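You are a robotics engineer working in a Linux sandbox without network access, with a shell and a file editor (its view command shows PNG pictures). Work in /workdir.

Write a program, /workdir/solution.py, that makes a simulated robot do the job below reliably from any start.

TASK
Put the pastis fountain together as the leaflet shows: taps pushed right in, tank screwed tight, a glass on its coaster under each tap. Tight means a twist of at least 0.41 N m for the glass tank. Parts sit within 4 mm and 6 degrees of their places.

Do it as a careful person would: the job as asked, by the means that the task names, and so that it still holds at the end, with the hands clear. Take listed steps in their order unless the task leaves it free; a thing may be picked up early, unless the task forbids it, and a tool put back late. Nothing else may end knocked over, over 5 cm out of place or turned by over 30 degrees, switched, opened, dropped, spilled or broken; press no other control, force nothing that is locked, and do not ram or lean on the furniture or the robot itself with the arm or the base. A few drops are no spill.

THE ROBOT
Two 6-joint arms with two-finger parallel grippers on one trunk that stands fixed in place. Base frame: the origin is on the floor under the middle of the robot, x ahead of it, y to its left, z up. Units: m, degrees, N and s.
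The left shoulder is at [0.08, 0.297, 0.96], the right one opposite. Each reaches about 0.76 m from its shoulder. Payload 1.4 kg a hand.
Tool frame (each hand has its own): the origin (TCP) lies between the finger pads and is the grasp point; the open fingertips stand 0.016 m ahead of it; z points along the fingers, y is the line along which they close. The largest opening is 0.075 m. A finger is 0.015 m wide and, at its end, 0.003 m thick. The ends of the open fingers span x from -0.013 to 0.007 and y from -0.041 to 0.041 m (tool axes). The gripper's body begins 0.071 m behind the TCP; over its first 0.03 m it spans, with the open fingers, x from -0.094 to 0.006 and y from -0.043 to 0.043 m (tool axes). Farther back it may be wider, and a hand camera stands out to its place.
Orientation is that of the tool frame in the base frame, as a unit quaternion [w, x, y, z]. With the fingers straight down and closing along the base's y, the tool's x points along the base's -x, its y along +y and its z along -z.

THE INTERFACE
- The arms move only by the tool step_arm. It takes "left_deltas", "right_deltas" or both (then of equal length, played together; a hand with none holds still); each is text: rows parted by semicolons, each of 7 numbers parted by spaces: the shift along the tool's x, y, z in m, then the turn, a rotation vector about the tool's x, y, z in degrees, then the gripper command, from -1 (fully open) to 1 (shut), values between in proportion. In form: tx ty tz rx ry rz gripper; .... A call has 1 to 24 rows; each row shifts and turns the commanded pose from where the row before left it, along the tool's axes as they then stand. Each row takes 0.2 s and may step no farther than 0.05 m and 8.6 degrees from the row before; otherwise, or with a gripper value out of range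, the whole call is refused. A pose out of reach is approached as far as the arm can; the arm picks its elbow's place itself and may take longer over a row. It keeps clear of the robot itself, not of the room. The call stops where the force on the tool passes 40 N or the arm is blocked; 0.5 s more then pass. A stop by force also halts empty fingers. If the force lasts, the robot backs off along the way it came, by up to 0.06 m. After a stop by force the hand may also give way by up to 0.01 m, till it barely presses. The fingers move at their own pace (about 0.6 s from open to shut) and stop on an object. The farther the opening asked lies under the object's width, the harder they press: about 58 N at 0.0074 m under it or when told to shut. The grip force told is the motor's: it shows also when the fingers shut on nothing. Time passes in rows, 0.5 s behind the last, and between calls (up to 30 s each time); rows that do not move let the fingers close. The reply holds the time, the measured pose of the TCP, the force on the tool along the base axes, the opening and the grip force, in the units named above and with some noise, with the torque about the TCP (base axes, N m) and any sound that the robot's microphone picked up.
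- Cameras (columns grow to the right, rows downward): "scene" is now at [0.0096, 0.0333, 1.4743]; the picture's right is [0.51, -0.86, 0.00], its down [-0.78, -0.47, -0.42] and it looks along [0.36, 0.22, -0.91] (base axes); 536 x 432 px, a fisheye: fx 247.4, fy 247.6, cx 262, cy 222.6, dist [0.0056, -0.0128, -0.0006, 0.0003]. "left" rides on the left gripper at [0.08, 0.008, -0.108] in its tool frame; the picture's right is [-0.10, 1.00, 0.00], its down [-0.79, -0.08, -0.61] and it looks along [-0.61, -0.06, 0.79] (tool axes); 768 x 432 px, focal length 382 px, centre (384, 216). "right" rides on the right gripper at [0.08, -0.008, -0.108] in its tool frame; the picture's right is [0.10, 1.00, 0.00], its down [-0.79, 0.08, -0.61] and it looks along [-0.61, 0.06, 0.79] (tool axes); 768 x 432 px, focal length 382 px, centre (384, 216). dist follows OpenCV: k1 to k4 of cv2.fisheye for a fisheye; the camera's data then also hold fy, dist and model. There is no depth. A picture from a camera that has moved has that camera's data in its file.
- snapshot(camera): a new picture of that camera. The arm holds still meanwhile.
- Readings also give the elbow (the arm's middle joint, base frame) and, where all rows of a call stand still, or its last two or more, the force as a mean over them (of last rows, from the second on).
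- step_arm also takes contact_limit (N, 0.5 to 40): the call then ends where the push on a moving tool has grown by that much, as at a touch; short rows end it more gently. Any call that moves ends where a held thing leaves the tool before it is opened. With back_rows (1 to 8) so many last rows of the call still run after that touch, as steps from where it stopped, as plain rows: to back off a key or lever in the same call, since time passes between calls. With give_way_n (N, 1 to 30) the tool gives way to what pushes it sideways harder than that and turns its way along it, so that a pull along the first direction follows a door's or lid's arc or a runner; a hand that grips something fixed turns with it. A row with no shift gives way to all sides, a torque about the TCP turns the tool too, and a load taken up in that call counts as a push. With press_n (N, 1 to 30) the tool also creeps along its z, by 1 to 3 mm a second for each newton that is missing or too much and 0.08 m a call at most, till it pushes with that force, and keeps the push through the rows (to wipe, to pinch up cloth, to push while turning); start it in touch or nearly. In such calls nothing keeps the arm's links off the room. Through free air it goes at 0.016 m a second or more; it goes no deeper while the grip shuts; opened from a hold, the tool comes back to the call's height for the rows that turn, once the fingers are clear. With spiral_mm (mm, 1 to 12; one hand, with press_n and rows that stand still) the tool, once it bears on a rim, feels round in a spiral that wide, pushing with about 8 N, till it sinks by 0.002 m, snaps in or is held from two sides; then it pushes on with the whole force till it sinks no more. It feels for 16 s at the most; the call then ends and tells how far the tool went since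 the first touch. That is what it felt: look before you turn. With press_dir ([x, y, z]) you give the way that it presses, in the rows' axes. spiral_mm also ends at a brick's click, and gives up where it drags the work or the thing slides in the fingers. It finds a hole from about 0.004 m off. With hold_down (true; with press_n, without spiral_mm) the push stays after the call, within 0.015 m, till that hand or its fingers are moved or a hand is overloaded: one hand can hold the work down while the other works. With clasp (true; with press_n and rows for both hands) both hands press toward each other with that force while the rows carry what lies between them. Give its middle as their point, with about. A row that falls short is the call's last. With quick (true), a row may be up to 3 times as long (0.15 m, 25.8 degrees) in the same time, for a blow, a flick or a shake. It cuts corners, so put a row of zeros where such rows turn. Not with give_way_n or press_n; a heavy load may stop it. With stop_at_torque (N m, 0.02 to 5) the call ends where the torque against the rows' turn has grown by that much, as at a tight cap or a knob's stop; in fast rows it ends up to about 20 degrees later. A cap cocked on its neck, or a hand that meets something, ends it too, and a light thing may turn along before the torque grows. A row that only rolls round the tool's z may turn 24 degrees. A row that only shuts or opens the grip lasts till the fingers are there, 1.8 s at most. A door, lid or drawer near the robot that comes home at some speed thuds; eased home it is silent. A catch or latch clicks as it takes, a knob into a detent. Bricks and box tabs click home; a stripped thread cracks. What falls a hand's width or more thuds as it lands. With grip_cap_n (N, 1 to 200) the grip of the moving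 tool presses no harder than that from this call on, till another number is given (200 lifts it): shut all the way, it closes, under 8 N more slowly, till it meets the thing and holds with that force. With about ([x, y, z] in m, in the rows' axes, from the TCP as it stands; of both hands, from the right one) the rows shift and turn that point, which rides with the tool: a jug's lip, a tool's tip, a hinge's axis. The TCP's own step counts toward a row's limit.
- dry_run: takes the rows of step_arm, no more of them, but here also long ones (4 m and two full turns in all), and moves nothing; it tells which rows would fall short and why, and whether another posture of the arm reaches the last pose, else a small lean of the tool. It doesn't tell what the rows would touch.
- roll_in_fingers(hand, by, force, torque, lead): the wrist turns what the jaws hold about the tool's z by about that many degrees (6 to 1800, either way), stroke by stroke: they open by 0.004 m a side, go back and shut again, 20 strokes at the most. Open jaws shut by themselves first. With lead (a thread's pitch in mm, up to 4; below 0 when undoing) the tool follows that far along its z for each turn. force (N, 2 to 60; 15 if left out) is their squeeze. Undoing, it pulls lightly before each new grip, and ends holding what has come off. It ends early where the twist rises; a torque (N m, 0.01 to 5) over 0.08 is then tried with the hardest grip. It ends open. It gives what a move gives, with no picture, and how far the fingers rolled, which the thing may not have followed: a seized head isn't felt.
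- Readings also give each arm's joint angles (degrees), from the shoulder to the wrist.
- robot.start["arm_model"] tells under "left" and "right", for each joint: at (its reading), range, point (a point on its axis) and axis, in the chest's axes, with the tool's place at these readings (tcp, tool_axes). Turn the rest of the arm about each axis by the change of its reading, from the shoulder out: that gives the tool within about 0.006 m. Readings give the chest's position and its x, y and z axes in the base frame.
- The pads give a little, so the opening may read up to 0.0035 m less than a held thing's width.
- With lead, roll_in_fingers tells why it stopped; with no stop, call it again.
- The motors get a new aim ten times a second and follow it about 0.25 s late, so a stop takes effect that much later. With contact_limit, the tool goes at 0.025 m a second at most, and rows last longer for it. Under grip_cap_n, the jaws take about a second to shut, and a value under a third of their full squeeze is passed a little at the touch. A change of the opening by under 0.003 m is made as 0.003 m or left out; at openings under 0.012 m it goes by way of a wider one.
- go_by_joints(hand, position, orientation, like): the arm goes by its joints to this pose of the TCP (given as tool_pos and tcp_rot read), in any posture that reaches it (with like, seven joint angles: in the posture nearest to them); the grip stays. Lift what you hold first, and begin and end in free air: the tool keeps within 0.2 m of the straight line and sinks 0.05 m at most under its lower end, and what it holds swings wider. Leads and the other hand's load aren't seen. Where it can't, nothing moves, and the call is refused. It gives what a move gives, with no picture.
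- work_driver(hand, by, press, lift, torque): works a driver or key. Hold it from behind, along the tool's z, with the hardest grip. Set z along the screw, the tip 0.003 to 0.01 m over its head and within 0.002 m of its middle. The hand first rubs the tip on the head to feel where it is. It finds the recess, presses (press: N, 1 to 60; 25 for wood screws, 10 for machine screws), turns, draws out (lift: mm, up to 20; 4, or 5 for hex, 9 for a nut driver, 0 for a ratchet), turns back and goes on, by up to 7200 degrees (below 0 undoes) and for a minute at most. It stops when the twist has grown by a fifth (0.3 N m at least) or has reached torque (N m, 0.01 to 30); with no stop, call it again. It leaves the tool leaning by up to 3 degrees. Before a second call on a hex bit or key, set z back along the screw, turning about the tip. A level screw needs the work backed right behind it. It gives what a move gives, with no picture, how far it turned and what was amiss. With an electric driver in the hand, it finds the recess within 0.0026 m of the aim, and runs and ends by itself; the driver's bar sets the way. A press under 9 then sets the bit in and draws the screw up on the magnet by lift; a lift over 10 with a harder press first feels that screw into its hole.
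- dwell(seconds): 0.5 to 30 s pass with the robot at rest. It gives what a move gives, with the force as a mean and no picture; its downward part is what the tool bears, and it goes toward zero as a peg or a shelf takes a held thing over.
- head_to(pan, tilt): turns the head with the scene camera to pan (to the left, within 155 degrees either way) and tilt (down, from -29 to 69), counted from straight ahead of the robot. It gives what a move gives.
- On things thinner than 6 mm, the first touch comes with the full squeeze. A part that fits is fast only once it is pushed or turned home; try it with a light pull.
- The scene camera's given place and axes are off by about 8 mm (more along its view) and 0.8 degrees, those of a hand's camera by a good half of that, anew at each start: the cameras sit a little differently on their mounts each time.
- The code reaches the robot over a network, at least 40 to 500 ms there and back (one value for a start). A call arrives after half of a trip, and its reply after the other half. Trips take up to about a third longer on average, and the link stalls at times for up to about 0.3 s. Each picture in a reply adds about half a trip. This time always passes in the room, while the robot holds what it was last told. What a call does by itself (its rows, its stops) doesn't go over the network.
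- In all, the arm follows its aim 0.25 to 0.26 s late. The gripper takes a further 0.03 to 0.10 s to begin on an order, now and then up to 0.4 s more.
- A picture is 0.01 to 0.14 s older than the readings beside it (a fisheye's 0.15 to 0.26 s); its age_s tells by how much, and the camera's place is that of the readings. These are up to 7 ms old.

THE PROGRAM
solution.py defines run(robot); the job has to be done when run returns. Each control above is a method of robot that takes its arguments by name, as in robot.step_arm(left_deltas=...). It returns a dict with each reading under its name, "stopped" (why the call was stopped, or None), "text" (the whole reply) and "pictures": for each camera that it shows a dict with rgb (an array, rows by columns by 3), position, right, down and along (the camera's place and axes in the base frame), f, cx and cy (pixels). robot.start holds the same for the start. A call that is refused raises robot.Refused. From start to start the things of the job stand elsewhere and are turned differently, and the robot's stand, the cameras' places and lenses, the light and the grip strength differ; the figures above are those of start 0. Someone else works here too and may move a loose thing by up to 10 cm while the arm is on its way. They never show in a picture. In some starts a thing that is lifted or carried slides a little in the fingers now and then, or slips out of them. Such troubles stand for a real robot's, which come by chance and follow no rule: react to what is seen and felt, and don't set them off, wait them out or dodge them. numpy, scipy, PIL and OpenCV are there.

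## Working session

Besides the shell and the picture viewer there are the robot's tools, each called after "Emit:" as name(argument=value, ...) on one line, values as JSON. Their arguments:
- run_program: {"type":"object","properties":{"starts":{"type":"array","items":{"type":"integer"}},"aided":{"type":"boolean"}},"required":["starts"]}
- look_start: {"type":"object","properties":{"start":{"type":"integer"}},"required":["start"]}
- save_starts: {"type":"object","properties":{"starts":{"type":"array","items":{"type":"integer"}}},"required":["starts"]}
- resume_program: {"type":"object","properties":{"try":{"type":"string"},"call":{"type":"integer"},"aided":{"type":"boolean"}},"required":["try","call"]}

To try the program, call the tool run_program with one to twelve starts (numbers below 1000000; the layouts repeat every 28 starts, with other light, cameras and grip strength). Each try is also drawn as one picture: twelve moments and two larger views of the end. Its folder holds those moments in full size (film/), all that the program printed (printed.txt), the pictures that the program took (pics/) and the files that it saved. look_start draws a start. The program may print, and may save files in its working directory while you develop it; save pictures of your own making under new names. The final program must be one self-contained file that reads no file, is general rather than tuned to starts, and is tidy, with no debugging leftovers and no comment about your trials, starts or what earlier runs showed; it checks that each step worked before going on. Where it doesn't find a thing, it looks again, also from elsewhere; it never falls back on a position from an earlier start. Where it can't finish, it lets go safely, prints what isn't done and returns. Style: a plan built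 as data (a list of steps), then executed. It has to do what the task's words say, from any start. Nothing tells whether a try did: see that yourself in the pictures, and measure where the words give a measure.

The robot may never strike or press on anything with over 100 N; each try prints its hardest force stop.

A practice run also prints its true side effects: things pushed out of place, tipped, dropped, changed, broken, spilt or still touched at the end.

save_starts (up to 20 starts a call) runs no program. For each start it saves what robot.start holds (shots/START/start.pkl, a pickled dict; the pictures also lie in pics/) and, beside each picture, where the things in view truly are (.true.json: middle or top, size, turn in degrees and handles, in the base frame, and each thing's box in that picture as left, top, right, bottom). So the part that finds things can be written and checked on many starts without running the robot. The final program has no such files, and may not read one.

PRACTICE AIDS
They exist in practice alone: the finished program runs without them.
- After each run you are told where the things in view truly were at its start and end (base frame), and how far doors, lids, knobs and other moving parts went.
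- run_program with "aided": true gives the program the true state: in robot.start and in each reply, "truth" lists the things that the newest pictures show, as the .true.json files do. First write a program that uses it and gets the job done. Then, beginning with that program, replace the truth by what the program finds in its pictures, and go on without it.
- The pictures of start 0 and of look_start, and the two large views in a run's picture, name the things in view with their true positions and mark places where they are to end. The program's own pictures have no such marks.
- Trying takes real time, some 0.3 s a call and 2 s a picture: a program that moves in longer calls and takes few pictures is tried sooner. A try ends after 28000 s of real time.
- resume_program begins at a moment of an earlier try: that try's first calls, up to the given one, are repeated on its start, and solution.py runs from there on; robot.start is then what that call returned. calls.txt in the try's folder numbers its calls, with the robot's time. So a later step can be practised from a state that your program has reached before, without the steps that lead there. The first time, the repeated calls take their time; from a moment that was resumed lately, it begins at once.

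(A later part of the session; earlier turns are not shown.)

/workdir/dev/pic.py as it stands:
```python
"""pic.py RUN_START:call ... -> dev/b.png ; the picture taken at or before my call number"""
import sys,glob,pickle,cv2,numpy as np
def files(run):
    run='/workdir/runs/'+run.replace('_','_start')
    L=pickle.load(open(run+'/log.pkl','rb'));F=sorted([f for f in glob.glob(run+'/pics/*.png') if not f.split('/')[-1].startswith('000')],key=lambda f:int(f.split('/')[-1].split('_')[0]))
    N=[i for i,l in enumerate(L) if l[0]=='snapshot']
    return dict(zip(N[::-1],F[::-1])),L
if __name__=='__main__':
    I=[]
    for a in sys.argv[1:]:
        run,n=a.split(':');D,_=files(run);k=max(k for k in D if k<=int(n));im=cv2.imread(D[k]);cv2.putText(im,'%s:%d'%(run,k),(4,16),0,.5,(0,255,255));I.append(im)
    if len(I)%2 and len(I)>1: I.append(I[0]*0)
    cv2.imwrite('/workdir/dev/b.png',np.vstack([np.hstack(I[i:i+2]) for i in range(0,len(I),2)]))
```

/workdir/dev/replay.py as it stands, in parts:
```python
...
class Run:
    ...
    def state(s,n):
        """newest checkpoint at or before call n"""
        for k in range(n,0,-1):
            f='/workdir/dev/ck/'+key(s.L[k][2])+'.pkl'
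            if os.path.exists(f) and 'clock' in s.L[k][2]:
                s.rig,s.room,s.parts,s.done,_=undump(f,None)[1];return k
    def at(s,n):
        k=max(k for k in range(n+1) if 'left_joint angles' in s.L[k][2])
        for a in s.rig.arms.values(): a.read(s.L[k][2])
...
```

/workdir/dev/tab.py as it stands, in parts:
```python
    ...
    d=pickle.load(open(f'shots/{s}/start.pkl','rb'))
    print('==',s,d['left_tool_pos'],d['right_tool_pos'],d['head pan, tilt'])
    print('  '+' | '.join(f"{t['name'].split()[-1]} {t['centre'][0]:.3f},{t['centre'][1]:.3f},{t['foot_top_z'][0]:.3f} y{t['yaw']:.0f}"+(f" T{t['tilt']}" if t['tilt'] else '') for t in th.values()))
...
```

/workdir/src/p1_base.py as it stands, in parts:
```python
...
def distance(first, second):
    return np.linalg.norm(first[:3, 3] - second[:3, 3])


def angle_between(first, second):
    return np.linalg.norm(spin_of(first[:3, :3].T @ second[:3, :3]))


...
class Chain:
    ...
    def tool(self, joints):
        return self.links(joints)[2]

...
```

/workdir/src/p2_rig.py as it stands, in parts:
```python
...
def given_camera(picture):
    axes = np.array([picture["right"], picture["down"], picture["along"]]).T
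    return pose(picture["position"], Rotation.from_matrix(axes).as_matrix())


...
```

```bash
cd /workdir; cat src/p1_base.py src/p2_rig.py
```

```text
"""Assembles the pastis fountain in the order of its leaflet."""
import collections
import contextlib
import copy
import functools
import itertools

import cv2
import numpy as np
from scipy import linalg, ndimage, optimize, sparse
from scipy.spatial import ConvexHull
from scipy.spatial.transform import Rotation

HANDS = ("left", "right")
SIDE = {"left": 1, "right": -1}
OTHER = {"left": "right", "right": "left"}
UP = np.array([0.0, 0.0, 1.0])


class Trouble(Exception):
    """A step did not work out as it should."""


class Stopped(Trouble):
    """A move was cut short by what it met."""


class Missing(Trouble):
    """A thing is not where it was taken to be, or may not be, and has to be looked for."""

    def __init__(self, thing, how="is not where it was"):
        super().__init__(f"the {thing.kind.name} {how}")
        self.thing = thing


# ---------------------------------------------------------------- poses (4 x 4 matrices, metres and degrees)

def pose(position=(0, 0, 0), rotation=None):
    result = np.eye(4)
    result[:3, 3] = position
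    if rotation is not None:
        result[:3, :3] = rotation
    return result


def spin(vector):
    return Rotation.from_rotvec(vector, degrees=True).as_matrix()


def spin_of(rotation):
    return Rotation.from_matrix(rotation[..., :3, :3]).as_rotvec(degrees=True)


def nudge(values):
    """The pose of three shifts and a rotation vector."""
    return pose(values[:3], spin(values[3:6]))


def turn_x(angle):
    return pose(rotation=spin([angle, 0, 0]))


def turn_y(angle):
    return pose(rotation=spin([0, angle, 0]))


def turn_z(angle):
    return pose(rotation=spin([0, 0, angle]))


def shift(x=0.0, y=0.0, z=0.0):
    return pose((x, y, z))


def inverse(frame):
    return pose(-frame[:3, :3].T @ frame[:3, 3], frame[:3, :3].T)


def carry(frame, points):
    return np.asarray(points) @ frame[:3, :3].T + frame[:3, 3]


def unit(vectors):
    return vectors / np.maximum(np.linalg.norm(vectors, axis=-1, keepdims=True), 1e-12)


def square_to(vector, way):
    """The part of a vector that is square to a unit vector."""
    return vector - (vector @ way) * way


def yaw_of(frame):
    return np.degrees(np.arctan2(frame[1, 0], frame[0, 0]))


def tilt_of(frame):
    return np.degrees(np.arccos(np.clip(frame[2, 2], -1, 1)))


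def toppled(frames):
    """Whether a pose, or any of many, is nearer to lying than to standing."""
    return bool((frames[..., 2, 2] < 0.7).any())


def distance(first, second):
    return np.linalg.norm(first[:3, 3] - second[:3, 3])


def angle_between(first, second):
    return np.linalg.norm(spin_of(first[:3, :3].T @ second[:3, :3]))


def displaced(frames, offsets):
    """One or many poses, shifted along the base axes."""
    result = frames.copy()
    result[..., :3, 3] += offsets
    return result


def blend(first, second, share):
    """The pose a share of the way along the straight line between two poses."""
    turn = spin_of(first[:3, :3].T @ second[:3, :3])
    return pose(first[:3, 3] + share * (second[:3, 3] - first[:3, 3]), first[:3, :3] @ spin(share * turn))


def pointing(heading=0.0, lean=0.0):
    """A tool with level jaws whose fingers lean from straight down toward a heading."""
    return turn_z(heading) @ turn_y(180 - lean)


# ---------------------------------------------------------------- the arms' kinematics

JOINT_LOW = np.array([-148.0, -88, 22, -88, 2, -118])
JOINT_HIGH = np.array([173.0, 118, 175, 88, 178, 118])
JOINT_HOME = np.array([0.0, 0, 90, 0, 90, 0])
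JOINT_POINTS = np.array([[0, 0, 0], [0.02, 0, 0], [0.02, 0, 0.264], [0.265, 0, 0.324], [0.339, 0, 0.324],
                         [0.374, 0, 0.324]])
TOOL_AT_HOME = shift(0.5053, 0, 0.28) @ turn_y(90)
WRIST_IN_TOOL = np.array([-0.044, 0, -0.1663])


class Chain:
    """Forward and inverse kinematics of one arm."""

    def __init__(self, hand, chest):
        self.side = side = SIDE[hand]
        self.base = np.asarray(chest) + [0.06, 0.3 * side, 0]
        self.offsets = np.zeros(6)  # true minus read joint angles
        self.axes = np.array([[0, 0, -side], [0, 1, 0], [0, 1, 0], [0, 1, 0], [0, 0, side], [-side, 0, 0]], float)

    def links(self, joints):
        """Points on the joint axes, the axes and the tool pose, for one or many postures."""
        turns = (joints + self.offsets - JOINT_HOME)[..., None] * self.axes
        turns = spin(turns.reshape(-1, 3)).reshape(turns.shape + (3,))
        rotation, point, points, axes = np.eye(3), self.base, [], []
        for index, link in enumerate(np.diff(np.vstack([JOINT_POINTS, TOOL_AT_HOME[:3, 3]]), axis=0)):
            rotation = rotation @ turns[..., index, :, :]
            axes.append(rotation @ self.axes[index])
            points.append(point + 0 * axes[-1])
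            point = point + rotation @ link
        tool = np.zeros(point.shape[:-1] + (4, 4))
        tool[..., :3, :3], tool[..., :3, 3], tool[..., 3, 3] = rotation @ TOOL_AT_HOME[:3, :3], point, 1
        return np.stack(points, -2), np.stack(axes, -2), tool

    def tool(self, joints):
        return self.links(joints)[2]

    def jacobian(self, joints, point=None):
        """Shift of a point on the tool (m) and turn of the tool (rad) for each radian of each joint."""
        points, axes, tool = self.links(joints)
        return np.vstack([np.cross(axes, (tool[:3, 3] if point is None else point) - points).T, axes.T])

    def solve(self, tool):
        """The joint angles for one or many tool poses; NaN where the arm is too short."""
        x, y, z = np.moveaxis(tool[..., :3, :3] @ WRIST_IN_TOOL + tool[..., :3, 3] - self.base, -1, 0)
        heading = np.arctan2(y, x)
        ahead = np.stack([np.cos(heading), np.sin(heading), 0 * heading], -1)
        across, fingers = np.cross(UP, ahead), tool[..., :3, 2]
        pitch = np.arctan2(-fingers[..., 2], (fingers * ahead).sum(-1))
        swing = np.arcsin(np.clip((fingers * across).sum(-1), -1, 1))
        under = -np.sin(pitch)[..., None] * ahead - np.cos(pitch)[..., None] * UP
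        roll = np.arctan2(-(tool[..., :3, 1] * under).sum(-1), (tool[..., :3, 0] * under).sum(-1))
        out, up = np.hypot(x, y) - 0.02 - 0.074 * np.cos(pitch), z + 0.074 * np.sin(pitch)
        upper, fore = 0.264, np.hypot(0.245, 0.06)
        cosine = (out ** 2 + up ** 2 - upper ** 2 - fore ** 2) / (2 * upper * fore)
        bend = np.where(abs(cosine) <= 1, np.arccos(np.clip(cosine, -1, 1)), np.nan)
        shoulder = np.arctan2(out, up) - np.arctan2(fore * np.sin(bend), upper + fore * np.cos(bend))
        elbow = bend + np.arctan2(0.06, 0.245)
        return np.degrees(np.stack([-self.side * heading, shoulder, elbow, pitch + np.pi / 2 - shoulder - elbow,
                                    np.pi / 2 + self.side * swing, -self.side * roll], -1)) - self.offsets


# ---------------------------------------------------------------- moving the arms and taking pictures

FULL_OPENING = 0.075
FRICTION = np.array([0.24, 0.36, 0.56, 0.42, 0.44, 0.42])  # how far each joint trails its aim, degrees
SLIGHT = np.array([0.1, 0.1, 0.15, 0.2, 0.3, 0.4])  # a joint is not set going for fewer degrees than these
STIFFNESS = np.array([1.4, 1.4, 1.4, 0.175, 0.175, 0.175])  # N m for each degree that a joint is off its aim


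class Arm:
    """One arm: its readings, its calibration and the aim that its motors were last given."""

    def __init__(self, hand, start):
        self.hand = hand
        self.told = Chain(hand, start["chest position"])  # the arm as its readings tell it
        self.chain = Chain(hand, start["chest position"])  # the arm as it truly is
        self.opening, self.load, self.view = FULL_OPENING, None, None
        self.read(start)
        self.aim = self.told.tool(self.joints)
        self.sag = np.zeros(6)  # the part of aim minus reading that is neither friction nor load
        self.mount = self.given_mount = inverse(self.aim) @ given_camera(start["pictures"][hand])

    def read(self, reply):
        joints = np.delete(reply[self.hand + "_joint angles"], 2)
        jacobian = self.told.jacobian(joints)[:3] * np.radians(1)
        miss = np.array(reply[self.hand + "_tool_pos"]) - self.told.tool(joints)[:3, 3]
        self.joints = joints + jacobian.T @ np.linalg.solve(jacobian @ jacobian.T + 4e-6 * np.eye(3), miss)
        self.width = reply[self.hand + "_gripper_width"]
        if self.load:
            self.load.place = self.tool @ self.load.hold

    def unload(self):
        thing, self.load = self.load, None
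        thing.hold = None
        return thing

    @property
    def tool(self):
        return self.chain.tool(self.joints)

    @property
    def lag(self):
        return self.told.solve(self.aim) - self.joints

    def lead_for(self, joints, force=(0, 0, 0), torque=(0, 0, 0), point=None):
        """How far the aims must lead the joints for the tool to exert a force and a torque at a point."""
        return self.chain.jacobian(joints, point).T @ np.r_[force, torque] / STIFFNESS

    def bearing(self, joints):
        """The lead that bears the weight of the thing in the hand."""
        if self.load is None:
            return np.zeros(6)
        kind = self.load.kind
        return self.lead_for(joints, 9.81 * kind.mass * UP, point=carry(self.chain.tool(joints) @ self.load.hold, kind.middle))

    def friction(self, joints):
        """How far the joints trail their aims in a posture; the more they bear, the farther."""
        reach = np.linalg.norm((self.told.links(joints)[0][4] - self.told.base)[:2])
        return FRICTION + [0, 0.95 * reach, 0, 0, 0, 0] + 0.05 * abs(self.bearing(joints))

    def twist(self, way, axis):
        """The torque that the tool exerts about the z axis of a frame, after its joints have moved a way."""
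        torques = (self.lag - self.sag - np.sign(way) * self.friction(self.joints)) * STIFFNESS
        levers = self.chain.jacobian(self.joints, axis[:3, 3]).T
        doubt = np.diag([1.5, 1.5, 3, 0.15, 0.15, 2]) ** 2
        noise = np.diag(0.6 * self.friction(self.joints) * STIFFNESS) ** 2
        return (doubt @ levers.T @ np.linalg.solve(levers @ doubt @ levers.T + noise, torques))[3:] @ axis[:3, 2]

    def rows(self, postures):
        """Rows of step_arm that take the aim through joint postures; the aim is moved along."""
        rows, grip = [], 1 - 2 * self.opening / FULL_OPENING
        for goal in self.told.tool(np.array(postures)):
            count = int(max(distance(self.aim, goal) / 0.049, angle_between(self.aim, goal) / 8.4)) + 1
            for aim in [blend(self.aim, goal, (index + 1) / count) for index in range(count - 1)] + [goal]:
                step = inverse(self.aim) @ aim
                rows.append(" ".join(f"{value:.6f}" for value in (*step[:3, 3], *spin_of(step), grip)))
                self.aim = aim
        return rows


def given_camera(picture):
    axes = np.array([picture["right"], picture["down"], picture["along"]]).T
    return pose(picture["position"], Rotation.from_matrix(axes).as_matrix())


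def leeway(joints):
    """Degrees left to the nearest joint limit in one or many postures."""
    return np.nan_to_num(np.minimum(joints - JOINT_LOW, JOINT_HIGH - joints).min(-1), nan=-99)


def eased(count):
    """Shares of a way for its rows, shorter at both ends so that the arm does not swing."""
    steps = np.minimum(np.minimum(np.arange(count) + 1, (count - np.arange(count)) * 0.7), 2.0)
    return np.cumsum(steps) / steps.sum()


class Rig:
    """The robot, moved in true (calibrated) poses."""

    def __init__(self, robot):
        self.robot = robot
        self.arms = {hand: Arm(hand, robot.start) for hand in HANDS}
        self.reply = robot.start

    def call(self, name, **arguments):
        try:
            self.reply = getattr(self.robot, name)(**arguments)
        except self.robot.Refused as refusal:
            raise Trouble(f"{name} was refused: {refusal}") from refusal
        if "left_joint angles" in self.reply:
            for arm in self.arms.values():
                arm.read(self.reply)
        return self.reply

    def send(self, arm, aims, **options):
        """Runs an arm's motors through joint aims; raises where the move is stopped."""
        rows = arm.rows(np.clip(aims, JOINT_LOW - [0, 0, 6, 0, 0, 0], JOINT_HIGH))
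        for part in np.array_split(rows, -(-len(rows) // 24)):
            stopped = self.call("step_arm", **{arm.hand + "_deltas": ";".join(part)}, **options)["stopped"]
            if stopped:
                for own in self.arms.values():
                    own.aim, own.sag = own.told.tool(own.joints), np.zeros(6)
                for own in self.arms.values():
                    if own.load and "left the tool" in stopped:
                        raise Missing(own.unload())
                raise Stopped(f"the {arm.hand} arm was {stopped}")

    def follow(self, arm, postures, push=None):
        """Takes the joints through postures, leading each by its friction.

        In touch with something, push is a further lead; in free air it is None, and the sag is learnt.
        """
        anchor, run, aims = arm.joints, np.zeros(6), []
        for posture in postures:
            step = np.where(abs(posture - anchor) > SLIGHT, posture - anchor, 0)
            anchor, run = anchor + step, np.where(step * run < 0, step, run + step)
            lead = np.sign(run) * arm.friction(posture) + arm.sag + arm.bearing(posture)
            aims.append(posture + lead + (0 if push is None else push))
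        self.send(arm, aims)
        if push is None:
            arm.sag = arm.sag + np.where(abs(run) > 1, 0.2 * (postures[-1] - arm.joints), 0)

    def line(self, arm, goal, step=0.02, push=None):
        """Moves the tool straight to a pose."""
        start = arm.tool
        length = max(distance(start, goal) / step, angle_between(start, goal) / 6)
        postures = arm.chain.solve(np.array([blend(start, goal, share) for share in eased(int(length + 1.9))]))
        if leeway(postures).min() < -3:
            raise Trouble(f"the {arm.hand} hand cannot reach along its way")
        self.follow(arm, postures, push)

    def settle(self, arm, goal, free, point=(0, 0, 0), tolerance=0.0008):
        """Corrects the tool's pose until a point of it (in tool axes) is in place; along free that matters less."""
        weights = np.diag([1, 1, 1, 0.03, 0.03, 0.03]) - 0.6 * np.pad(np.outer(free, free), (0, 3))
        reluctance = np.diag([0.3, 1.2, 0.7, 0.3, 0.2, 0.1]) ** 2 / 1e6
        eagerness = np.full(6, 0.8)
        for turn in range(9):
            tool, before = arm.tool, arm.joints
            miss = weights @ np.r_[carry(goal, point) - carry(tool, point), np.radians(spin_of(goal @ inverse(tool)))]
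            if np.linalg.norm(miss) < tolerance * (1 + turn / 8):
                return
            slope = weights @ arm.chain.jacobian(before, carry(tool, point)) * np.radians(1)
            step = np.linalg.solve(slope.T @ slope + reluctance, slope.T @ miss)
            way = np.sign(step) * (np.linalg.norm(slope * step, axis=0) > 0.2 * np.linalg.norm(miss))
            self.send(arm, [before + step + arm.sag + arm.bearing(before) + way * eagerness * arm.friction(before)])
            share = (arm.joints - before) / step
            eagerness += abs(way) * (0.2 * (share < 0.3) - 0.2 * (share > 1.7))

    def press(self, arm, force=(0, 0, 0), point=None):
        """Eases the aims over until the tool, where it stands, exerts only a force at a point."""
        lead = arm.sag + arm.lead_for(arm.joints, force, point=point)
        self.send(arm, arm.joints + np.linspace(arm.lag, lead, 4)[1:])

    def fingers(self, arm, opening, force=200):
        arm.opening = opening
        self.send(arm, [arm.told.solve(arm.aim)], grip_cap_n=force)

    def picture(self, arm):
        arm.view = View(arm, self.call("snapshot", camera=arm.hand)["pictures"][arm.hand])
        return arm.view
```

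```bash
cd /workdir; cat src/p7_room.py src/p8_holds.py
```

```text
# ---------------------------------------------------------------- what stands where, and ways between it

def arm_balls(arm, postures, width, load=None):
    """Centres (by posture) and radii of balls that fill the hand, the forearm and a load (kind, hold)."""
    points, _, tools = arm.chain.links(postures)
    balls = hand_balls(round(width, 3))
    if load:
        balls = np.vstack([balls, np.insert(carry(load[1], load[0].points), 3, 0, axis=1)])
    centres = balls[:, :3] @ tools[:, :3, :3].transpose(0, 2, 1) + tools[:, None, :3, 3]
    shares = np.linspace(0, 1, 7)[:, None]
    forearm = points[:, None, 2] * (1 - shares) + points[:, None, 3] * shares
    return np.concatenate([centres, forearm, points[:, 4:5]], 1), np.r_[balls[:, 3], np.full(8, 0.045)]


class Room:
    """The things on the table, for planning the arms' ways."""

    def __init__(self, arms):
        self.arms, self.things, self.board = arms, [], None

    def copy(self):
        """A room of its own, to try things out in."""
        room = copy.copy(self)
        room.things = [copy.copy(thing) for thing in self.things]
        return room

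    def all_of(self, kind):
        return [thing for thing in self.things if thing.kind is kind]

    def height_of(self, thing):
        """How far a thing is over the board."""
        return carry(inverse(self.board) @ thing.place, thing.kind.points)[:, 2].min()

    def clearance(self, arm, postures, width, load=None, skip=None, beside=None):
        """The least gap (up to 3 cm) between an arm and its surroundings, by posture; the tips' gap counts threefold.

        skip is a thing to leave out; beside lists the postures of the other arm, if not the one that it stands in.
        """
        postures = np.atleast_2d(postures)
        result = np.full(len(postures), -1.0)
        usable = leeway(postures) > -3
        if not usable.any():
            return result
        centres, radii = arm_balls(arm, postures[usable], width, load)
        local = carry(inverse(self.board), centres)
        gaps = np.minimum(BOARD.gap(local), local[..., 2] + 0.012)
        gaps = np.minimum(gaps, np.maximum(0.21 - local[..., 0] + 0.25 * local[..., 2], local[..., 2] - 0.27))
        gaps[:, :-8] = np.minimum(gaps[:, :-8], centres[:, :-8, 0] - 0.17)
        gaps = np.minimum(gaps - radii, 0.03)
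        radii = np.broadcast_to(radii, gaps.shape)
        for thing in self.things:
            if thing.hold is None and thing is not skip:
                reach = np.linalg.norm(centres - carry(thing.place, thing.kind.middle), axis=2) - radii
                near = reach < thing.kind.radius + 0.03
                if near.any():
                    gaps[near] = np.minimum(gaps[near], gap(thing.solids, centres[near]) - radii[near])
        other = self.arms[OTHER[arm.hand]]
        for posture in [other.joints] if beside is None else beside:
            places, sizes = arm_balls(other, posture[None], other.width)
            near = np.linalg.norm(centres - places[0, :-8].mean(0), axis=2) < 0.35
            apart = np.linalg.norm(centres[near][:, None] - places[0], axis=2) - sizes
            gaps[near] = np.minimum(gaps[near], apart.min(1) - radii[near])
        tips = np.flatnonzero(hand_balls(round(width, 3))[:, 2] > -0.01)
        gaps[:, tips] *= 3
        result[usable] = gaps.min(1)
        return result

    def way(self, arm, ends, width, load=None):
        """Postures from one of two end postures to the other, clear of everything."""
        room = np.minimum(self.clearance(arm, ends, width, load) - 0.002, 0.012)
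        random, tools = np.random.default_rng(0), arm.chain.tool(ends)
        routes = [ends]
        for index in range(400):
            height = random.uniform(0.01, min(0.04 + index / 500, 0.3))
            aside = random.normal(size=2) * min(index / 2000, 0.08)
            turn = nudge(np.r_[0, 0, 0, random.normal(size=3) * min(index / 10, 15)])
            shares = [(0.5,), (0.1, 0.9), (0, 0.7), (0.3, 1)][index % 4]
            vias = [shift(*aside, max(height + tools[:, 2, 3].min() - own[2, 3], 0)) @ own @ turn
                    for own in (blend(*tools, share) for share in shares)]
            bent = ends[0] + np.outer(shares, ends[1] - ends[0]) + random.normal(size=(len(shares), 6)) * (5 + index / 30)
            routes += [np.vstack([ends[:1], own, ends[1:]]) for own in (arm.chain.solve(np.array(vias)), bent)]
        routes = [route for route in routes if leeway(route[1:-1]).min(initial=9) > 2]
        for route in sorted(routes, key=lambda own: strides(arm, own).sum() + (swing_of(arm, own, load[1]) if load else 0)):
            postures = spread_over(arm, route, np.linspace(0, 1, int(strides(arm, route).sum() * 4) + 3))
            travelled = np.linspace(0, strides(arm, route).sum(), len(postures)) * 0.003
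            needed = np.minimum(np.minimum(room[0] + travelled, room[1] + travelled[::-1]), 0.012)
            if all((self.clearance(arm, postures[part], width, load) >= needed[part]).all()
                   for part in (slice(3, None, 6), slice(None))):
                return spread_over(arm, route, eased(int(strides(arm, route).sum() + 2.5)))
        raise Trouble(f"there is no clear way for the {arm.hand} arm")


def strides(arm, route):
    """The length of each leg of a route, in rows of a brisk move."""
    shifts = np.linalg.norm(np.diff(arm.chain.tool(route)[:, :3, 3], axis=0), axis=1)
    return np.maximum(shifts / 0.028, np.linalg.norm(np.diff(route, axis=0), axis=1) / 7.5) + 1e-6


def swing_of(arm, route, hold):
    """A cost for how far a route lifts a load over the lower of its ends, and how far it tips it."""
    places = arm.chain.tool(route) @ hold
    return 60 * (places[:, 2, 3].max() - places[[0, -1], 2, 3].min()) + np.degrees(np.arccos(places[:, 2, 2].min().clip(-1, 1))) / 8


def spread_over(arm, route, shares):
    marks = np.r_[0, np.cumsum(strides(arm, route))]
    return np.array([np.interp(shares * marks[-1], marks, column) for column in route.T]).T


# ---------------------------------------------------------------- choosing holds, and a place for the foot

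STAND_OFF = 0.04  # how far back along the fingers a hand stops before it takes a thing
LIFT = 0.03
HEAVY = 0.5  # kg from which the weight of a load counts
EASY_BURDEN, MOST_BURDEN = 9, 15  # degrees of lead that an arm bears with ease, and at all
FOOT_ROOM = 0.01  # the least gap around the foot where it is stood
MOVE_COST, OVERHANG_COST = 2.5, 300  # in units of strain: of moving a thing, and of each metre over the board's edge


class Step:
    """A step of the leaflet: a part goes on a seat, which is given in the frame of an earlier step's part.

    The part enters against the direction out, over a depth, and is pressed home with a force in N. It may end up to
    proud out of the seat, and up to slack aside. Where the part hides its base, a landmark step's part shows the way.
    A screwed part ends lower by the length of its thread, and its hand has to be free to sweep some degrees.
    """

    def __init__(self, name, action, kind, base=None, seat=np.eye(4), depth=0.0, force=2.0, out=UP, proud=0.0035,
                 slack=0.005, landmark=None, thread=0.0, sweep=0):
        self.name, self.action, self.kind, self.base, self.seat = name, action, kind, base, seat
        self.depth, self.force, self.out, self.proud, self.slack = depth, force, np.array(out, float), proud, slack
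        self.marks, self.thread, self.sweep = [landmark, base] if landmark else [base], thread, sweep
        self.hover = depth + thread + 0.02
        self.on_foot = base.on_foot @ seat if base else seat

    @property
    def nose(self):
        """The middle of the part's leading end."""
        return self.out * (self.kind.points @ self.out).min()


ON_BOARD = Step("anything on the board", None, None)


def burden(arm, postures, mass):
    """By how many degrees the aim must lead the tool, in many postures, to bear a mass that hangs under it."""
    points, axes, tools = arm.chain.links(postures)
    leads = 9.81 * mass * np.cross(axes, tools[:, None, :3, 3] - points)[..., 2] / STIFFNESS
    return np.linalg.norm((leads[..., None] * axes).sum(1), axis=1)


def scrapes(tools, opening, level):
    """Whether the hand, at each of many tool poses, leans so far that it gets under a level."""
    bulges = np.array([(0.084, 0, -0.113), (-0.084, opening / 2 + 0.014, -0.062), (-0.084, -opening / 2 - 0.014, -0.062)])
    return (tools[..., 2, :3] @ bulges.T - [0.024, 0.011, 0.011]).min(-1) + tools[..., 2, 3] < level


def strain(arm, tools, way_out, room=None, opening=FULL_OPENING, skip=None, beside=(), mass=0.0):
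    """How awkward it is to stand at tool poses, to back off along the fingers and to leave by a way out with a mass.

    Given a room, nearness to the things in it counts as well.
    """
    postures = arm.chain.solve(np.array([tools, tools @ shift(z=-STAND_OFF), displaced(tools, way_out)]))
    free = leeway(postures).min(0)
    costs = 8 / np.maximum(free, 1) + ((postures[0, ..., 4] - 90) / 50) ** 2 + (postures[0, ..., 5] / 110) ** 2
    costs += (np.maximum(60 - postures[0, ..., 2], 0) / 20) ** 2
    costs[(free < 3) | scrapes(tools, opening, BOARD_HEIGHT - BOARD_THICKNESS * bool(room))] = np.inf
    usable = np.isfinite(costs)
    if mass > HEAVY and usable.any():
        leads = burden(arm, postures[2, usable], mass)
        costs[usable] += np.where(leads < MOST_BURDEN, (np.maximum(leads - EASY_BURDEN, 0) / 1.5) ** 2, np.inf)
        usable = np.isfinite(costs)
    if room and usable.any():
        gaps = room.clearance(arm, postures[:, usable].reshape(-1, 6), opening, None, skip, beside).reshape(3, -1).min(0)
        costs[usable] += np.where(gaps > 0.002, 0.008 / np.maximum(gaps, 0.002), np.inf)
    return costs


def over_sweep(costs, sweep, axis):
    """For each turn of a round part, the worst of its cost and the costs of a clockwise sweep from there."""
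    return np.max([np.roll(costs, count, axis) for count in range(sweep // TURN_STEP + 1)], 0)


class Hold:
    """A way for an arm to take a thing; tool is given in the thing's frame."""

    def __init__(self, arm, thing, grip, tool):
        self.arm, self.thing, self.grip, self.tool = arm, thing, grip, tool


def hold_table(room, thing, step, seats, wary, cap=np.inf):
    """Holds on a thing, with the cost of each for taking it to each of the seats; if wary, with the room around them.

    Picking the thing up counts with a cap at the most.
    """
    holds, table, mass = [], [], thing.kind.mass
    ways_out = (seats[:, :3, :3] @ step.out * step.hover)[:, None, None]
    fallen = toppled(thing.place) or toppled(seats)
    for arm, grip in itertools.product(room.arms.values(), GRIPS[thing.kind] + SIDE_GRIPS.get(thing.kind, []) * fallen):
        leans = np.array(EVERY_LEAN if fallen else grip.leans)
        tools = thing.kind.turns[:, None] @ grip.tools(leans)
        taking = np.minimum(strain(arm, thing.place @ tools, LIFT * UP, room, grip.opening, mass=mass),
                            np.where(scrapes(thing.place @ tools, grip.opening, BOARD_HEIGHT), np.inf, cap))
        usable = np.isfinite(taking.min(0))
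        if usable.any():
            putting = strain(arm, seats[:, None, None] @ tools[:, usable], ways_out, wary and room, grip.opening, thing,
                             mass=mass)
            own = (taking.min(0) + grip.penalty + np.minimum(((leans - 25) / 25) ** 2, 4))[usable]
            table.append(own + over_sweep(putting, step.sweep, 1).min(1))
            holds += [Hold(arm, thing, grip, tools[np.argmin(taking[:, lean]), lean]) for lean in np.flatnonzero(usable)]
    return holds, np.hstack(table) if table else np.zeros((len(seats), 0))


def hold_costs(room, thing, step, seats, wary, cap=np.inf):
    """The cost of the best hold for each of many seats."""
    return np.concatenate([hold_table(room, thing, step, some, wary, cap)[1].min(1, initial=np.inf)
                           for some in np.array_split(seats, len(seats) // 250 + 1)])


def best_hold(room, thing, step, seat):
    """The easiest hold for taking a thing to a seat."""
    holds, table = hold_table(room, thing, step, seat[None], True)
    if not np.isfinite(table).any():
        raise Missing(thing, "cannot be brought to its place by either hand")
    return holds[np.argmin(table[0])]


def hold_in_place(room, thing, step):
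    """The easiest hold on a part that only has to be driven home where it sits."""
    choices = []
    for arm, grip in itertools.product(room.arms.values(), GRIPS[thing.kind]):
        tools = thing.kind.turns[:, None] @ grip.tools(grip.leans)
        costs = over_sweep(strain(arm, thing.place @ tools, 0, room, grip.opening), step.sweep, 0) + grip.penalty
        choices.append((costs.min(), Hold(arm, thing, grip, tools.reshape(-1, 4, 4)[costs.argmin()])))
    cost, hold = min(choices, key=lambda own: own[0])
    if not np.isfinite(cost):
        raise Trouble(f"no hand can get at the {thing.kind.name}")
    return hold


def best_turn(room, arm, load, opening, step, seat):
    """The turn on its seat in which a load (kind, hold) is easiest to put there."""
    kind, hold = load
    way_out = seat[:3, :3] @ step.out * step.hover
    costs = strain(arm, seat @ kind.turns @ inverse(hold), way_out, room, opening, mass=kind.mass)
    costs = over_sweep(costs, step.sweep, 0)
    if not np.isfinite(costs.min()):
        raise Trouble(f"the {kind.name} cannot be put in its place as it is held")
    return kind.turns[np.argmin(costs)]


def sharing_costs(room, things, steps, seats):
    """For each way to share things out among steps, and each of the steps' seats: the cost of all these steps."""
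    costs = {(thing, step): hold_costs(room, thing, step, seats[step], False, np.inf if thing.kind is TAP else 2 * MOVE_COST)
             for thing in things for step in steps}
    orders = list(itertools.permutations(things))
    return orders, np.array([sum(costs[pair] for pair in zip(order, steps)) for order in orders])


def best_part(room, things, steps, foot):
    """Of like things, the one for the first of their steps that leaves the least trouble in all."""
    if len(things) == 1:
        return things[0]
    orders, costs = sharing_costs(room, things, steps, {step: (foot @ step.on_foot)[None] for step in steps})
    if any(toppled(thing.place) for thing in things):
        costs = [sum(stopover(room, thing, step, foot @ step.on_foot)[0] for thing, step in zip(order, steps)) for order in orders]
    return orders[np.argmin(costs)][0]


def gaps_between(kind, places, other):
    """The gap, seen from above, between another thing and a kind at each of many places on the board."""
    radii = np.hypot(*(kind.points - kind.middle)[:, :2].T)
    points = kind.points[radii > 0.4 * radii.max()][::2] @ places[:, :2, :3].transpose(0, 2, 1) + places[:, None, :2, 3]
    walls = ConvexHull(carry(other.place, other.kind.points)[:, :2]).equations
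    inside = np.einsum("nji,nj->ni", places[:, :3, :3], (other.middle - places[:, :3, 3]) * [1, 1, 0]) + 0.008 * UP
    outside = functools.reduce(np.maximum, (points @ wall[:2] + wall[2] for wall in walls))
    return np.minimum(outside.min(1), gap(kind.solids, inside))


def standing(thing):
    return [turn_z(yaw_of(thing.place))]


def lying(thing):
    """The stances of a thing that has fallen over and is only turned about the upright; none for another."""
    if not toppled(thing.place):
        return []
    return min(thing.kind.lying, key=lambda own: abs(own[0] - thing.place)[2, 1:3] @ [0.05, 1], default=[])


def spare_places(room, thing, stances, reserved=()):
    """Places on the board where a thing would rest free in some stances, and how crowded and far away each is."""
    stances = [shift(z=-carry(stance, thing.kind.points)[:, 2].min()) @ stance for stance in stances]
    spots = grid((-0.13, 0.11), (-0.39, 0.4), 0.02 if len(stances) == 1 else 0.04)
    places = room.board @ np.vstack([displaced(np.array(stances), [*spot, 0]) for spot in spots])
    gaps = np.min([gaps_between(thing.kind, places, other) for other in [*room.things, *reserved] if other is not thing], 0)
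    free = (gaps > 0.012) & (overhang(room, thing.kind, places) == 0)
    if not free.any():
        raise Trouble(f"there is no free spot for the {thing.kind.name}")
    return places[free], 0.08 / gaps[free] + 5 * np.linalg.norm(places[free, :3, 3] - thing.middle, axis=1)


def onward_cost(room, thing, place, step, seat):
    """The cost of taking a thing to a seat, were it at another place."""
    trial = room.copy()
    own = trial.things[room.things.index(thing)]
    own.place, own.on_stand = place, False
    return hold_costs(trial, own, step, seat[None], True)[0]


def spare_place(room, thing, stances, reserved=(), step=None, seat=None):
    """The cost of moving a thing to a free place on the board, and on from there to a step's seat; and that place."""
    places, costs = spare_places(room, thing, stances, reserved)
    rough = costs / 2 + hold_costs(room, thing, ON_BOARD, places, False) / 2
    if step:
        rough += hold_costs(room, Thing(thing.kind, seat @ pose(step.out * step.depth)), ON_BOARD, places, False)
    order = np.argsort(rough)[:min(np.isfinite(rough).sum(), 96)]
    for best in (order[first:first + 12] for first in range(0, len(order), 12)):
        total = costs[best] / 2 + hold_costs(room, thing, ON_BOARD, places[best], True) / 2
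        for index in np.flatnonzero(np.isfinite(total) * bool(step)):
            total[index] += onward_cost(room, thing, places[best[index]], step, seat)
        if np.isfinite(total).any():
            return MOVE_COST + total.min(), places[best[np.argmin(total)]]
    return np.inf, places[0]


def stopover(room, thing, step, seat):
    """The cost of bringing a thing to a seat, and a place where to change hands on the way if that helps, else None."""
    choices = [(hold_costs(room, thing, step, seat[None], True)[0], None)]
    for stances in ([] if thing.kind is TAP else standing(thing), lying(thing)):
        if stances and choices[0][0] > 2 * MOVE_COST + 1:
            choices.append(spare_place(room, thing, stances, (), step, seat))
    return min(choices, key=lambda own: own[0])


def tipping_place(room, thing):
    """A place where a thing that lies on one side would stand so that, once let go, it falls on the other."""
    places, costs = spare_places(room, thing, every_way(turn_x(-12 * np.sign(thing.place[2, 1]))))
    return places[np.argmin(costs + hold_costs(room, thing, ON_BOARD, places, True, 4 * MOVE_COST))]


def foot_costs(room, places, steps):
    """How awkward the work of some steps is, for each of many places of the foot."""
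    costs = np.zeros(len(places))
    for kind in sorted(dict.fromkeys(step.kind for step in steps), key=lambda own: own is not TAP):
        own, usable = [step for step in steps if step.kind is kind], np.isfinite(costs)
        if usable.any():
            seats = {step: places[usable] @ step.on_foot for step in own}
            costs[usable] += sharing_costs(room, room.all_of(kind), own, seats)[1].min(0)
    return costs


def overhang(room, kind, places):
    """How far a kind would stand out over the board's edge at each of many places."""
    corners = kind.points[ConvexHull(kind.points).vertices]
    points = (inverse(room.board) @ places)[:, :2] @ np.insert(corners, 3, 1, axis=1).T
    return np.maximum(abs(points).max(2) - BOARD_HALF, 0).max(1)


def rehearse_moves(room, place):
    """Moves the parts that are in its way, then the foot, to a place; returns the cost and the moves (thing, place)."""
    foot, cost, moves = room.all_of(FOOT)[0], 0.0, []
    for thing in room.things:
        if thing is not foot and gaps_between(FOOT, place[None], thing)[0] < FOOT_ROOM:
            own, thing.place = spare_place(room, thing, lying(thing) or standing(thing), [Thing(FOOT, place)])
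            cost += own
            moves.append((thing, thing.place))
    cost += MOVE_COST + hold_costs(room, foot, ON_BOARD, place[None], True)[0] / 2
    hold = best_hold(room, foot, ON_BOARD, place)
    load, foot.hold = (FOOT, inverse(hold.tool)), inverse(hold.tool)
    turn = best_turn(room, hold.arm, load, hold.grip.opening, ON_BOARD, place)
    ends = hold.arm.chain.solve(shift(z=LIFT) @ np.array([foot.place, place @ turn]) @ hold.tool)
    cost += swing_of(hold.arm, room.way(hold.arm, ends, hold.grip.width, load), foot.hold)
    foot.place, foot.hold = place, None
    return cost, moves + [(foot, place)]


def rehearse(room, steps, place=None):
    """The cost of all steps, each part in the way of the next, and the moves that first bring the foot to a place."""
    trial, fitted = room.copy(), []
    foot = trial.all_of(FOOT)[0]
    try:
        cost, moves = (0.0, []) if place is None else rehearse_moves(trial, place)
        for index, step in enumerate(steps):
            things = [thing for thing in trial.all_of(step.kind) if thing not in fitted]
            thing = best_part(trial, things, [own for own in steps[index:] if own.kind is step.kind], foot.place)
            cost += stopover(trial, thing, step, foot.place @ step.on_foot)[0]
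            if not np.isfinite(cost):
                break
            thing.place, thing.on_stand = foot.place @ step.on_foot, False
            fitted.append(thing)
    except Trouble:
        return np.inf, []
    cost += OVERHANG_COST * overhang(room, FOOT, foot.place[None])[0]
    return cost, [(room.things[trial.things.index(thing)], spot) for thing, spot in moves]


def arrangement(room, steps):
    """The moves (thing, place), if any, after which the foot stands where the hands can do the steps best."""
    foot = room.all_of(FOOT)[0]
    spots = grid((-0.1, 0.06), (-0.18, 0.19), 0.015)
    places = room.board @ np.array([shift(*spot) @ turn_z(yaw) for spot in spots for yaw in range(-90, 90, 10)])
    costs = OVERHANG_COST * overhang(room, FOOT, places)
    for thing in room.things:
        if thing is not foot:
            gaps = gaps_between(FOOT, places, thing)
            price = MOVE_COST + 2 if thing.kind.mass and not thing.on_stand else np.inf
            costs += np.where(gaps < FOOT_ROOM, price, 0.01 / np.maximum(gaps, FOOT_ROOM))
    places, costs = places[costs < 3.5 * MOVE_COST], costs[costs < 3.5 * MOVE_COST]
    costs += foot_costs(room, places, steps)
    places, costs = places[np.isfinite(costs)], costs[np.isfinite(costs)]
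    costs += MOVE_COST + hold_costs(room, foot, ON_BOARD, places, False) / 2
    trials = [rehearse(room, steps)]
    while len(trials) < 40 and costs.min(initial=np.inf) < min(cost for cost, _ in trials) - 0.4 * len(trials):
        place = places[np.argmin(costs)]
        trials.append(rehearse(room, steps, place))
        costs[np.linalg.norm((places - place)[:, :2] @ [0.1, 0, 0, 1], axis=1) < 0.025] = np.inf
    cost, moves = min(trials, key=lambda own: own[0])
    if not np.isfinite(cost):
        raise Trouble("there is no place for the foot where the hands can do every step")
    return moves
```

```bash
cd /workdir; cat dev/replay.py; cat src/p6a_search.py
```

```text
"""Offline access to a logged run: state at a checkpoint, and views at later calls."""
from x1 import *
import pic,cv2,re
class Run:
    def __init__(s,name):
        s.name=name;s.F,s.L=pic.files(name);s.text=open('/workdir/runs/'+name.replace('_','_start')+'/log.txt').read()
    def state(s,n):
        """newest checkpoint at or before call n"""
        for k in range(n,0,-1):
            f='/workdir/dev/ck/'+key(s.L[k][2])+'.pkl'
            if os.path.exists(f) and 'clock' in s.L[k][2]:
                s.rig,s.room,s.parts,s.done,_=undump(f,None)[1];return k
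    def at(s,n):
        k=max(k for k in range(n+1) if 'left_joint angles' in s.L[k][2])
        for a in s.rig.arms.values(): a.read(s.L[k][2])
    def view(s,n):
        s.at(n);h=s.L[n][1]['camera'];return View(s.rig.arms[h],{**s.L[n][2]['pictures'][h],'rgb':cv2.imread(s.F[n])[...,::-1]})
    def truth(s,n,kind): return [t for t in s.L[n][2].get('truth') or [] if NAMES.get(t['name']) is kind]


# ---------------------------------------------------------------- searching pictures for the parts

BOARD_HEIGHT = 0.742  # roughly; the pictures tell it better
BOARD_HALF, BOARD_THICKNESS = np.array([0.165, 0.44]), 0.012


@functools.lru_cache(4000)
def template(kind, on_stand, direction, count):
    """Some points, with their directions, of a kind's outline as it is seen from a direction."""
    points, directions = outline(kind.solids + kind.stand * on_stand, kind.middle + 0.3 * unit(np.array(direction) + 0.01))
    some = np.linspace(0, len(points) - 1, count).astype(int)
    return np.insert(points[some], 3, 1, axis=1).T.astype(np.float32), directions[some].T.astype(np.float32)


def edge_cells(kind, on_stand, places, view, count):
    """For each of many places, the cells of a view's edge map that some points of a kind's outline fall in."""
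    bearings = np.round(4.5 * unit(np.einsum("nji,nj->ni", places[:, :3, :3], view.eye - kind.middles(places))))
    groups = bearings @ [1, 16, 256]
    lens = np.c_[np.eye(3, 2) * view.focal / 2, np.r_[view.centre / 2 + 0.5, 1]] @ inverse(view.camera)[:3]
    rows, columns, ways = view.edge_map.shape
    cells = np.zeros((len(places), count), np.int32)
    for first in np.unique(groups, return_index=True)[1]:
        group = groups == groups[first]
        points, directions = template(kind, on_stand, tuple(bearings[first]), count)
        matrices = (lens @ places[group]).astype(np.float32).transpose(1, 0, 2)
        (x, y, depth), (dx, dy, dz) = matrices @ points, matrices[..., :3] @ directions
        x, y = x / np.maximum(depth, 0.01), y / np.maximum(depth, 0.01)
        way = (np.arctan2(dy - y * dz, dx - x * dz) * np.float32(ways / np.pi) + ways + 0.5).astype(int) % ways
        cells[group] = (y.clip(0, rows - 1).astype(int) * columns + x.clip(0, columns - 1).astype(int)) * ways + way
    return cells


def likeness(kind, on_stand, places, views, count):
    """A quick score, for each of many places, of how well a kind's outline falls on edges in the views."""
    total, weight, middles = np.zeros(len(places)), np.zeros(len(places)), kind.middles(places)
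    for view in views:
        near = np.linalg.norm(middles - view.eye, axis=1) < 0.47 + kind.radius
        inside = view.frames(view.project(middles), -kind.radius * 1000)
        own = near & inside & ((middles - view.eye) @ view.camera[:3, 2] > 0.05)
        values = view.edge_map.take(edge_cells(kind, on_stand, places[own], view, count)).astype(np.float32)
        total[own] += np.nansum(values, 1) / count
        weight[own] += np.isfinite(values).sum(1) / count
    return total / (weight + 0.5)


def grid(xs, ys, step):
    return np.stack(np.meshgrid(np.arange(*xs, step), np.arange(*ys, step)), -1).reshape(-1, 2)


def resting_places(kind, board, spots, stances):
    """Places with a kind's middle over spots of the board's plane: flat on board or table, or aslant on the edge."""
    beyond = np.sign(spots) * np.maximum(abs(spots) - BOARD_HALF + 0.025, 0)
    slants = [(np.eye(3), np.ones(len(spots), bool))]
    for heading, tilt in itertools.product(np.radians(range(0, 360, 45)), (15, 22, 29) if kind.radius < 0.08 else ()):
        outward = np.array([np.cos(heading), np.sin(heading), 0])
        slants.append((spin(tilt * np.cross(UP, outward)), (unit(beyond) @ outward[:2] > 0.9) & (abs(beyond).max(1) < 0.05)))
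    found = []
    for stance, (slant, own) in itertools.product(stances, slants):
        rotation = slant @ stance[:3, :3]
        points = (kind.points - kind.middle) @ rotation.T
        points = points[points[:, 2] < points[:, 2].min() + BOARD_THICKNESS + 0.002]
        over = (abs(spots[own, None] + points[:, :2]) < BOARD_HALF).all(2)
        on_board = np.where(over, -points[:, 2], -1).max(1)
        on_table = -points[:, 2].min() - BOARD_THICKNESS
        if slant[2, 2] == 1:
            stable = (abs(spots[own]) < BOARD_HALF + 0.003).all(1) | (on_board < on_table)
        else:
            stable = abs(on_board - on_table) < 0.003
        places = np.tile(pose(rotation=rotation), (stable.sum(), 1, 1))
        places[:, :3, 3] = np.c_[spots[own], np.maximum(on_board, on_table)][stable] - rotation @ kind.middle
        found.append(places)
    return board @ np.vstack(found)


def nearest_views(views, point, count=6):
    seeing = [view for view in views if view.frames(view.project(point), -10)]
    return sorted(seeing, key=lambda view: np.linalg.norm(view.eye - point) + 0.15 * ~view.sees(point[None])[0])[:count]


def best_fits(kind, on_stand, places, views, count):
    """Exact fits at the most promising of many places."""
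    places = places[np.argsort(-likeness(kind, on_stand, places, views, 20))[:3000]]
    scores = likeness(kind, on_stand, places, views, 40 + int(600 * kind.radius))
    middles, fits = kind.middles(places), []
    while len(fits) < count and scores.max(initial=0) > 0.08:
        best = np.argmax(scores)
        slant = 5 if 8 < tilt_of(places[best]) < 172 else 1.2
        fits.append(refine(kind.solids + kind.stand * on_stand, places[best], nearest_views(views, middles[best]),
                           [0.004, 0.004, 0.003, slant, slant, 8], 10, pose(middles[best]), wobble=0.6))
        scores[np.linalg.norm(middles - middles[best], axis=1) < 0.012] = 0
    return fits


class Thing:
    """A part and what is known of its place. While it is held, hold is its pose in the tool's frame, in a grip."""

    def __init__(self, kind, place, on_stand=False):
        self.kind, self.place, self.on_stand = kind, place, on_stand
        self.hold, self.grip, self.clarity = None, None, kind.clarity
        self.origin = place  # where it was last taken from

    @property
    def shape(self):
        return self.kind.solids + self.kind.stand * self.on_stand

    @property
    def solids(self):
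        return moved(self.shape, self.place)

    @property
    def middle(self):
        return carry(self.place, self.kind.middle)

    def outline(self, eye):
        return carry(self.place, outline(self.shape, carry(inverse(self.place), eye))[0])

    def depth_of(self, other):
        """How deep another thing reaches into this one."""
        points = carry(inverse(self.place) @ other.place, np.vstack([other.kind.points, other.kind.middle]))
        return -gap(self.kind.solids, points).min()

    def overlaps(self, other, depth):
        same = other.kind is self.kind and np.linalg.norm(other.middle - self.middle) < 0.015
        return same or max(self.depth_of(other), other.depth_of(self)) > depth


def pick_out(wanted, fits, known=(), least=0.56):
    """Things for a list of kinds, from the clearest of the fits (kind, on_stand, fit) that do not overlap.

    least is the share of its kind's clarity that a fit must have.
    """
    found = []
    for kind, on_stand, fit in sorted(fits, key=lambda own: -own[2].sureness / own[0].clarity):
        thing = Thing(kind, fit.place, on_stand)
        missing = wanted.count(kind) > sum(other.kind is kind for other in found)
        clashes = (thing.overlaps(other, 0.002 if other in found else 0.008) for other in [*found, *known])
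        if missing and fit.sureness > least * kind.clarity and not any(clashes):
            found.append(thing)
    return found


def loose_fits(kind, count, grounds, views, known=()):
    """Fits of a kind with its middle over a spot of one of the grounds (plane, spots).

    It is sought standing, then fallen over, until so many of it show clearly.
    """
    fits = []
    for stances in [kind.standing, *kind.lying]:
        if len(pick_out([kind] * count, fits, known, 0.8)) < count:
            places = np.vstack([resting_places(kind, plane, spots, stances) for plane, spots in grounds])
            fits += [(kind, False, fit) for fit in best_fits(kind, False, places, views, 5)]
    return fits


def askew_places(kind, floor, middles, views):
    """The likeliest places of a kind, turned any way and not far over a floor, with its middle at one of some close points."""
    centre, stances = middles.mean(0), kind.stances()
    places = pose(centre) @ stances @ pose(-kind.middle)
    heights = (stances[:, 2, :3] @ (kind.points - kind.middle).T).min(1)[:, None] + middles[:, 2] - floor
    scores = np.where((-0.016 < heights) & (heights < 0.034), 0, -np.inf).astype(np.float32)
    for view in nearest_views(views, centre, 4):
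        strengths, (_, columns, ways) = np.nan_to_num(view.edge_map.astype(np.float32)), view.edge_map.shape
        moves = np.round((view.project(middles) - view.project(centre)) / 2).astype(int) @ [ways, columns * ways]
        for cells in edge_cells(kind, False, places, view, 24).T:
            scores += strengths.take(cells[:, None] + moves, mode="clip")
    best = np.argsort(-scores, None)[:min(3000, np.isfinite(scores).sum())]
    return displaced(places[best // len(middles)], middles[best % len(middles)] - centre)


def askew_fits(kind, board, spots, views, known):
    """Fits of a kind that leans on one of the known things or lies on it, with its middle about over one of the spots."""
    solids, fits = [solid for thing in known for solid in thing.solids], []
    middles = np.vstack([np.insert(spots, 2, height, axis=1) for height in np.arange(-0.005, kind.radius + 0.025, 0.005)])
    gaps = gap(solids, carry(board, middles))
    middles = middles[(-0.004 < gaps) & (gaps < kind.radius)]
    patches = np.floor(middles[:, :2] / 0.06) @ [1, 100]
    for patch in np.unique(patches):
        places = askew_places(kind, board[2, 3], carry(board, middles[patches == patch]), views)
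        fits += [(kind, False, fit) for fit in best_fits(kind, False, places, views, 2)]
    return fits


def board_under(things):
    """The board's pose, from the parts on its holders and those that stand flat on it."""
    held = sorted((thing for thing in things if thing.on_stand), key=lambda thing: (thing.kind is TAP, thing.place[0, 3]))
    seen, own = np.array([thing.place[:3, 3] for thing in held]), np.array([place[:3, 3] for _, place in STANDS])
    rough = shift(*(seen - own).mean(0))
    flat = [thing.place[:3, 3] for thing in things if not thing.on_stand and tilt_of(thing.place) < 4
            and abs(thing.place[2, 3] - rough[2, 3]) < 0.006]

    def misses(values):
        board = rough @ nudge(values)
        return np.r_[(carry(board, own) - seen).ravel(), carry(inverse(board), np.reshape(flat, (-1, 3)))[:, 2], 0.001 * values[3:5]]

    result = optimize.least_squares(misses, np.zeros(6), x_scale=[0.001] * 3 + [0.2] * 3, gtol=1e-12)
    if abs(result.fun).max() > 0.008:
        raise Trouble("the board's holders do not show")
    return rough @ nudge(result.x)


def find_parts(wanted, views):
    """The board's pose and the things for a list of kinds."""
    fits = []
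    for kind, stand in dict(STANDS).items():
        places = np.array([shift(x, y, BOARD_HEIGHT) @ stand for x, y in grid((0.3, 0.7), (-0.2, 0.4), 0.005)])
        fits += [(kind, True, fit) for fit in best_fits(kind, True, places, views, 4)]
    things = pick_out(wanted, fits)
    if len(things) == len(STANDS):
        board = board_under(things)
        for kind in dict.fromkeys(kind for kind in wanted if not kind.stand):
            spots = grid((-0.13, 0.13), (-0.2, 0.2), 0.006) if kind is FOOT else grid((-0.23, 0.19), (-0.51, 0.51), 0.005)
            fits += loose_fits(kind, wanted.count(kind), [(board, spots)], views)
        things = pick_out(wanted, fits)
    missing = [kind.name for kind in set(wanted) if wanted.count(kind) > sum(thing.kind is kind for thing in things)]
    if missing:
        raise Trouble("not found: " + ", ".join(missing))
    return board_under(things), things
```

```bash
cd /workdir/dev; cat > t45.py <<'E'
from replay import *
import glob
D=[]
for d in sorted(glob.glob('/workdir/runs/039_*')+glob.glob('/workdir/runs/037_*')):
    R=Run(d.split('/')[-1].replace('_start','_'))
    for n in range(2,len(R.L)):
        if R.L[n][0]=='snapshot' and 'left_tool_pos' in R.L[n][2] and 'left_tool_pos' in R.L[n-1][2]:
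            h=R.L[n][1]['camera'];a,b=R.L[n-1][2],R.L[n][2]
            D.append((np.linalg.norm(np.subtract(a[h+'_tool_pos'],b[h+'_tool_pos']))*1000,abs(np.subtract(a[h+'_joint angles'],b[h+'_joint angles'])).max(),R.name,n,b['clock']-a['clock']))
x=np.array([d[0] for d in D]);print(len(x),np.percentile(x,[50,80,90,95,99,100]).round(2),(x>1).mean(),(x>2).mean())
for d in sorted(D)[::-1][:12]: print(d)
E
python3 t45.py
```

```text
Traceback (most recent call last):
  File "/workdir/dev/t45.py", line 10, in <module>
    x=np.array([d[0] for d in D]);print(len(x),np.percentile(x,[50,80,90,95,99,100]).round(2),(x>1).mean(),(x>2).mean())
                                               ~~~~~~~~~~~~~^^^^^^^^^^^^^^^^^^^^^^^^
IndexError: index -1 is out of bounds for axis 0 with size 0
```

```bash
cd /workdir/dev; cat > t45.py <<'E'
from replay import *
import glob
D=[]
for d in sorted(glob.glob('/workdir/runs/039_*')+glob.glob('/workdir/runs/037_*')):
    R=Run(d.split('/')[-1].replace('_start','_'));R.state(60)
    for n in range(2,len(R.L)):
        if R.L[n][0]=='snapshot':
            h=R.L[n][1]['camera'];R.at(n);a=R.rig.arms[h];p=R.L[n][2]['pictures'][h]
            g=sol.given_camera(p);m=a.told.tool(a.joints)@a.given_mount
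            D.append((distance(g,m)*1000,angle_between(g,m),R.name,n,R.L[n-1][0]))
print(R.L[n][2].keys(),p.keys())
for k in (0,1):
    x=np.array([d[k] for d in D]);print(len(x),np.percentile(x,[50,80,90,95,99,100]).round(2),(x>1).mean(),(x>2).mean())
for d in sorted(D)[::-1][:12]: print(d)
print([d for d in D if d[2]=='039_258' and 495<d[3]<512])
E
python3 t45.py
```

```text
Traceback (most recent call last):
  File "/workdir/dev/t45.py", line 8, in <module>
    h=R.L[n][1]['camera'];R.at(n);a=R.rig.arms[h];p=R.L[n][2]['pictures'][h]
                          ~~~~^^^
  File "/workdir/dev/replay.py", line 15, in at
    for a in s.rig.arms.values(): a.read(s.L[k][2])
             ^^^^^
AttributeError: 'Run' object has no attribute 'rig'
```

```bash
cd /workdir/dev; sed -i 's/R.state(60)/R.state(300)/' t45.py; python3 t45.py
```

```text
Traceback (most recent call last):
  File "/workdir/dev/t45.py", line 5, in <module>
    R=Run(d.split('/')[-1].replace('_start','_'));R.state(300)
                                                  ~~~~~~~^^^^^
  File "/workdir/dev/replay.py", line 10, in state
    f='/workdir/dev/ck/'+key(s.L[k][2])+'.pkl'
                             ~~~^^^
IndexError: list index out of range
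```

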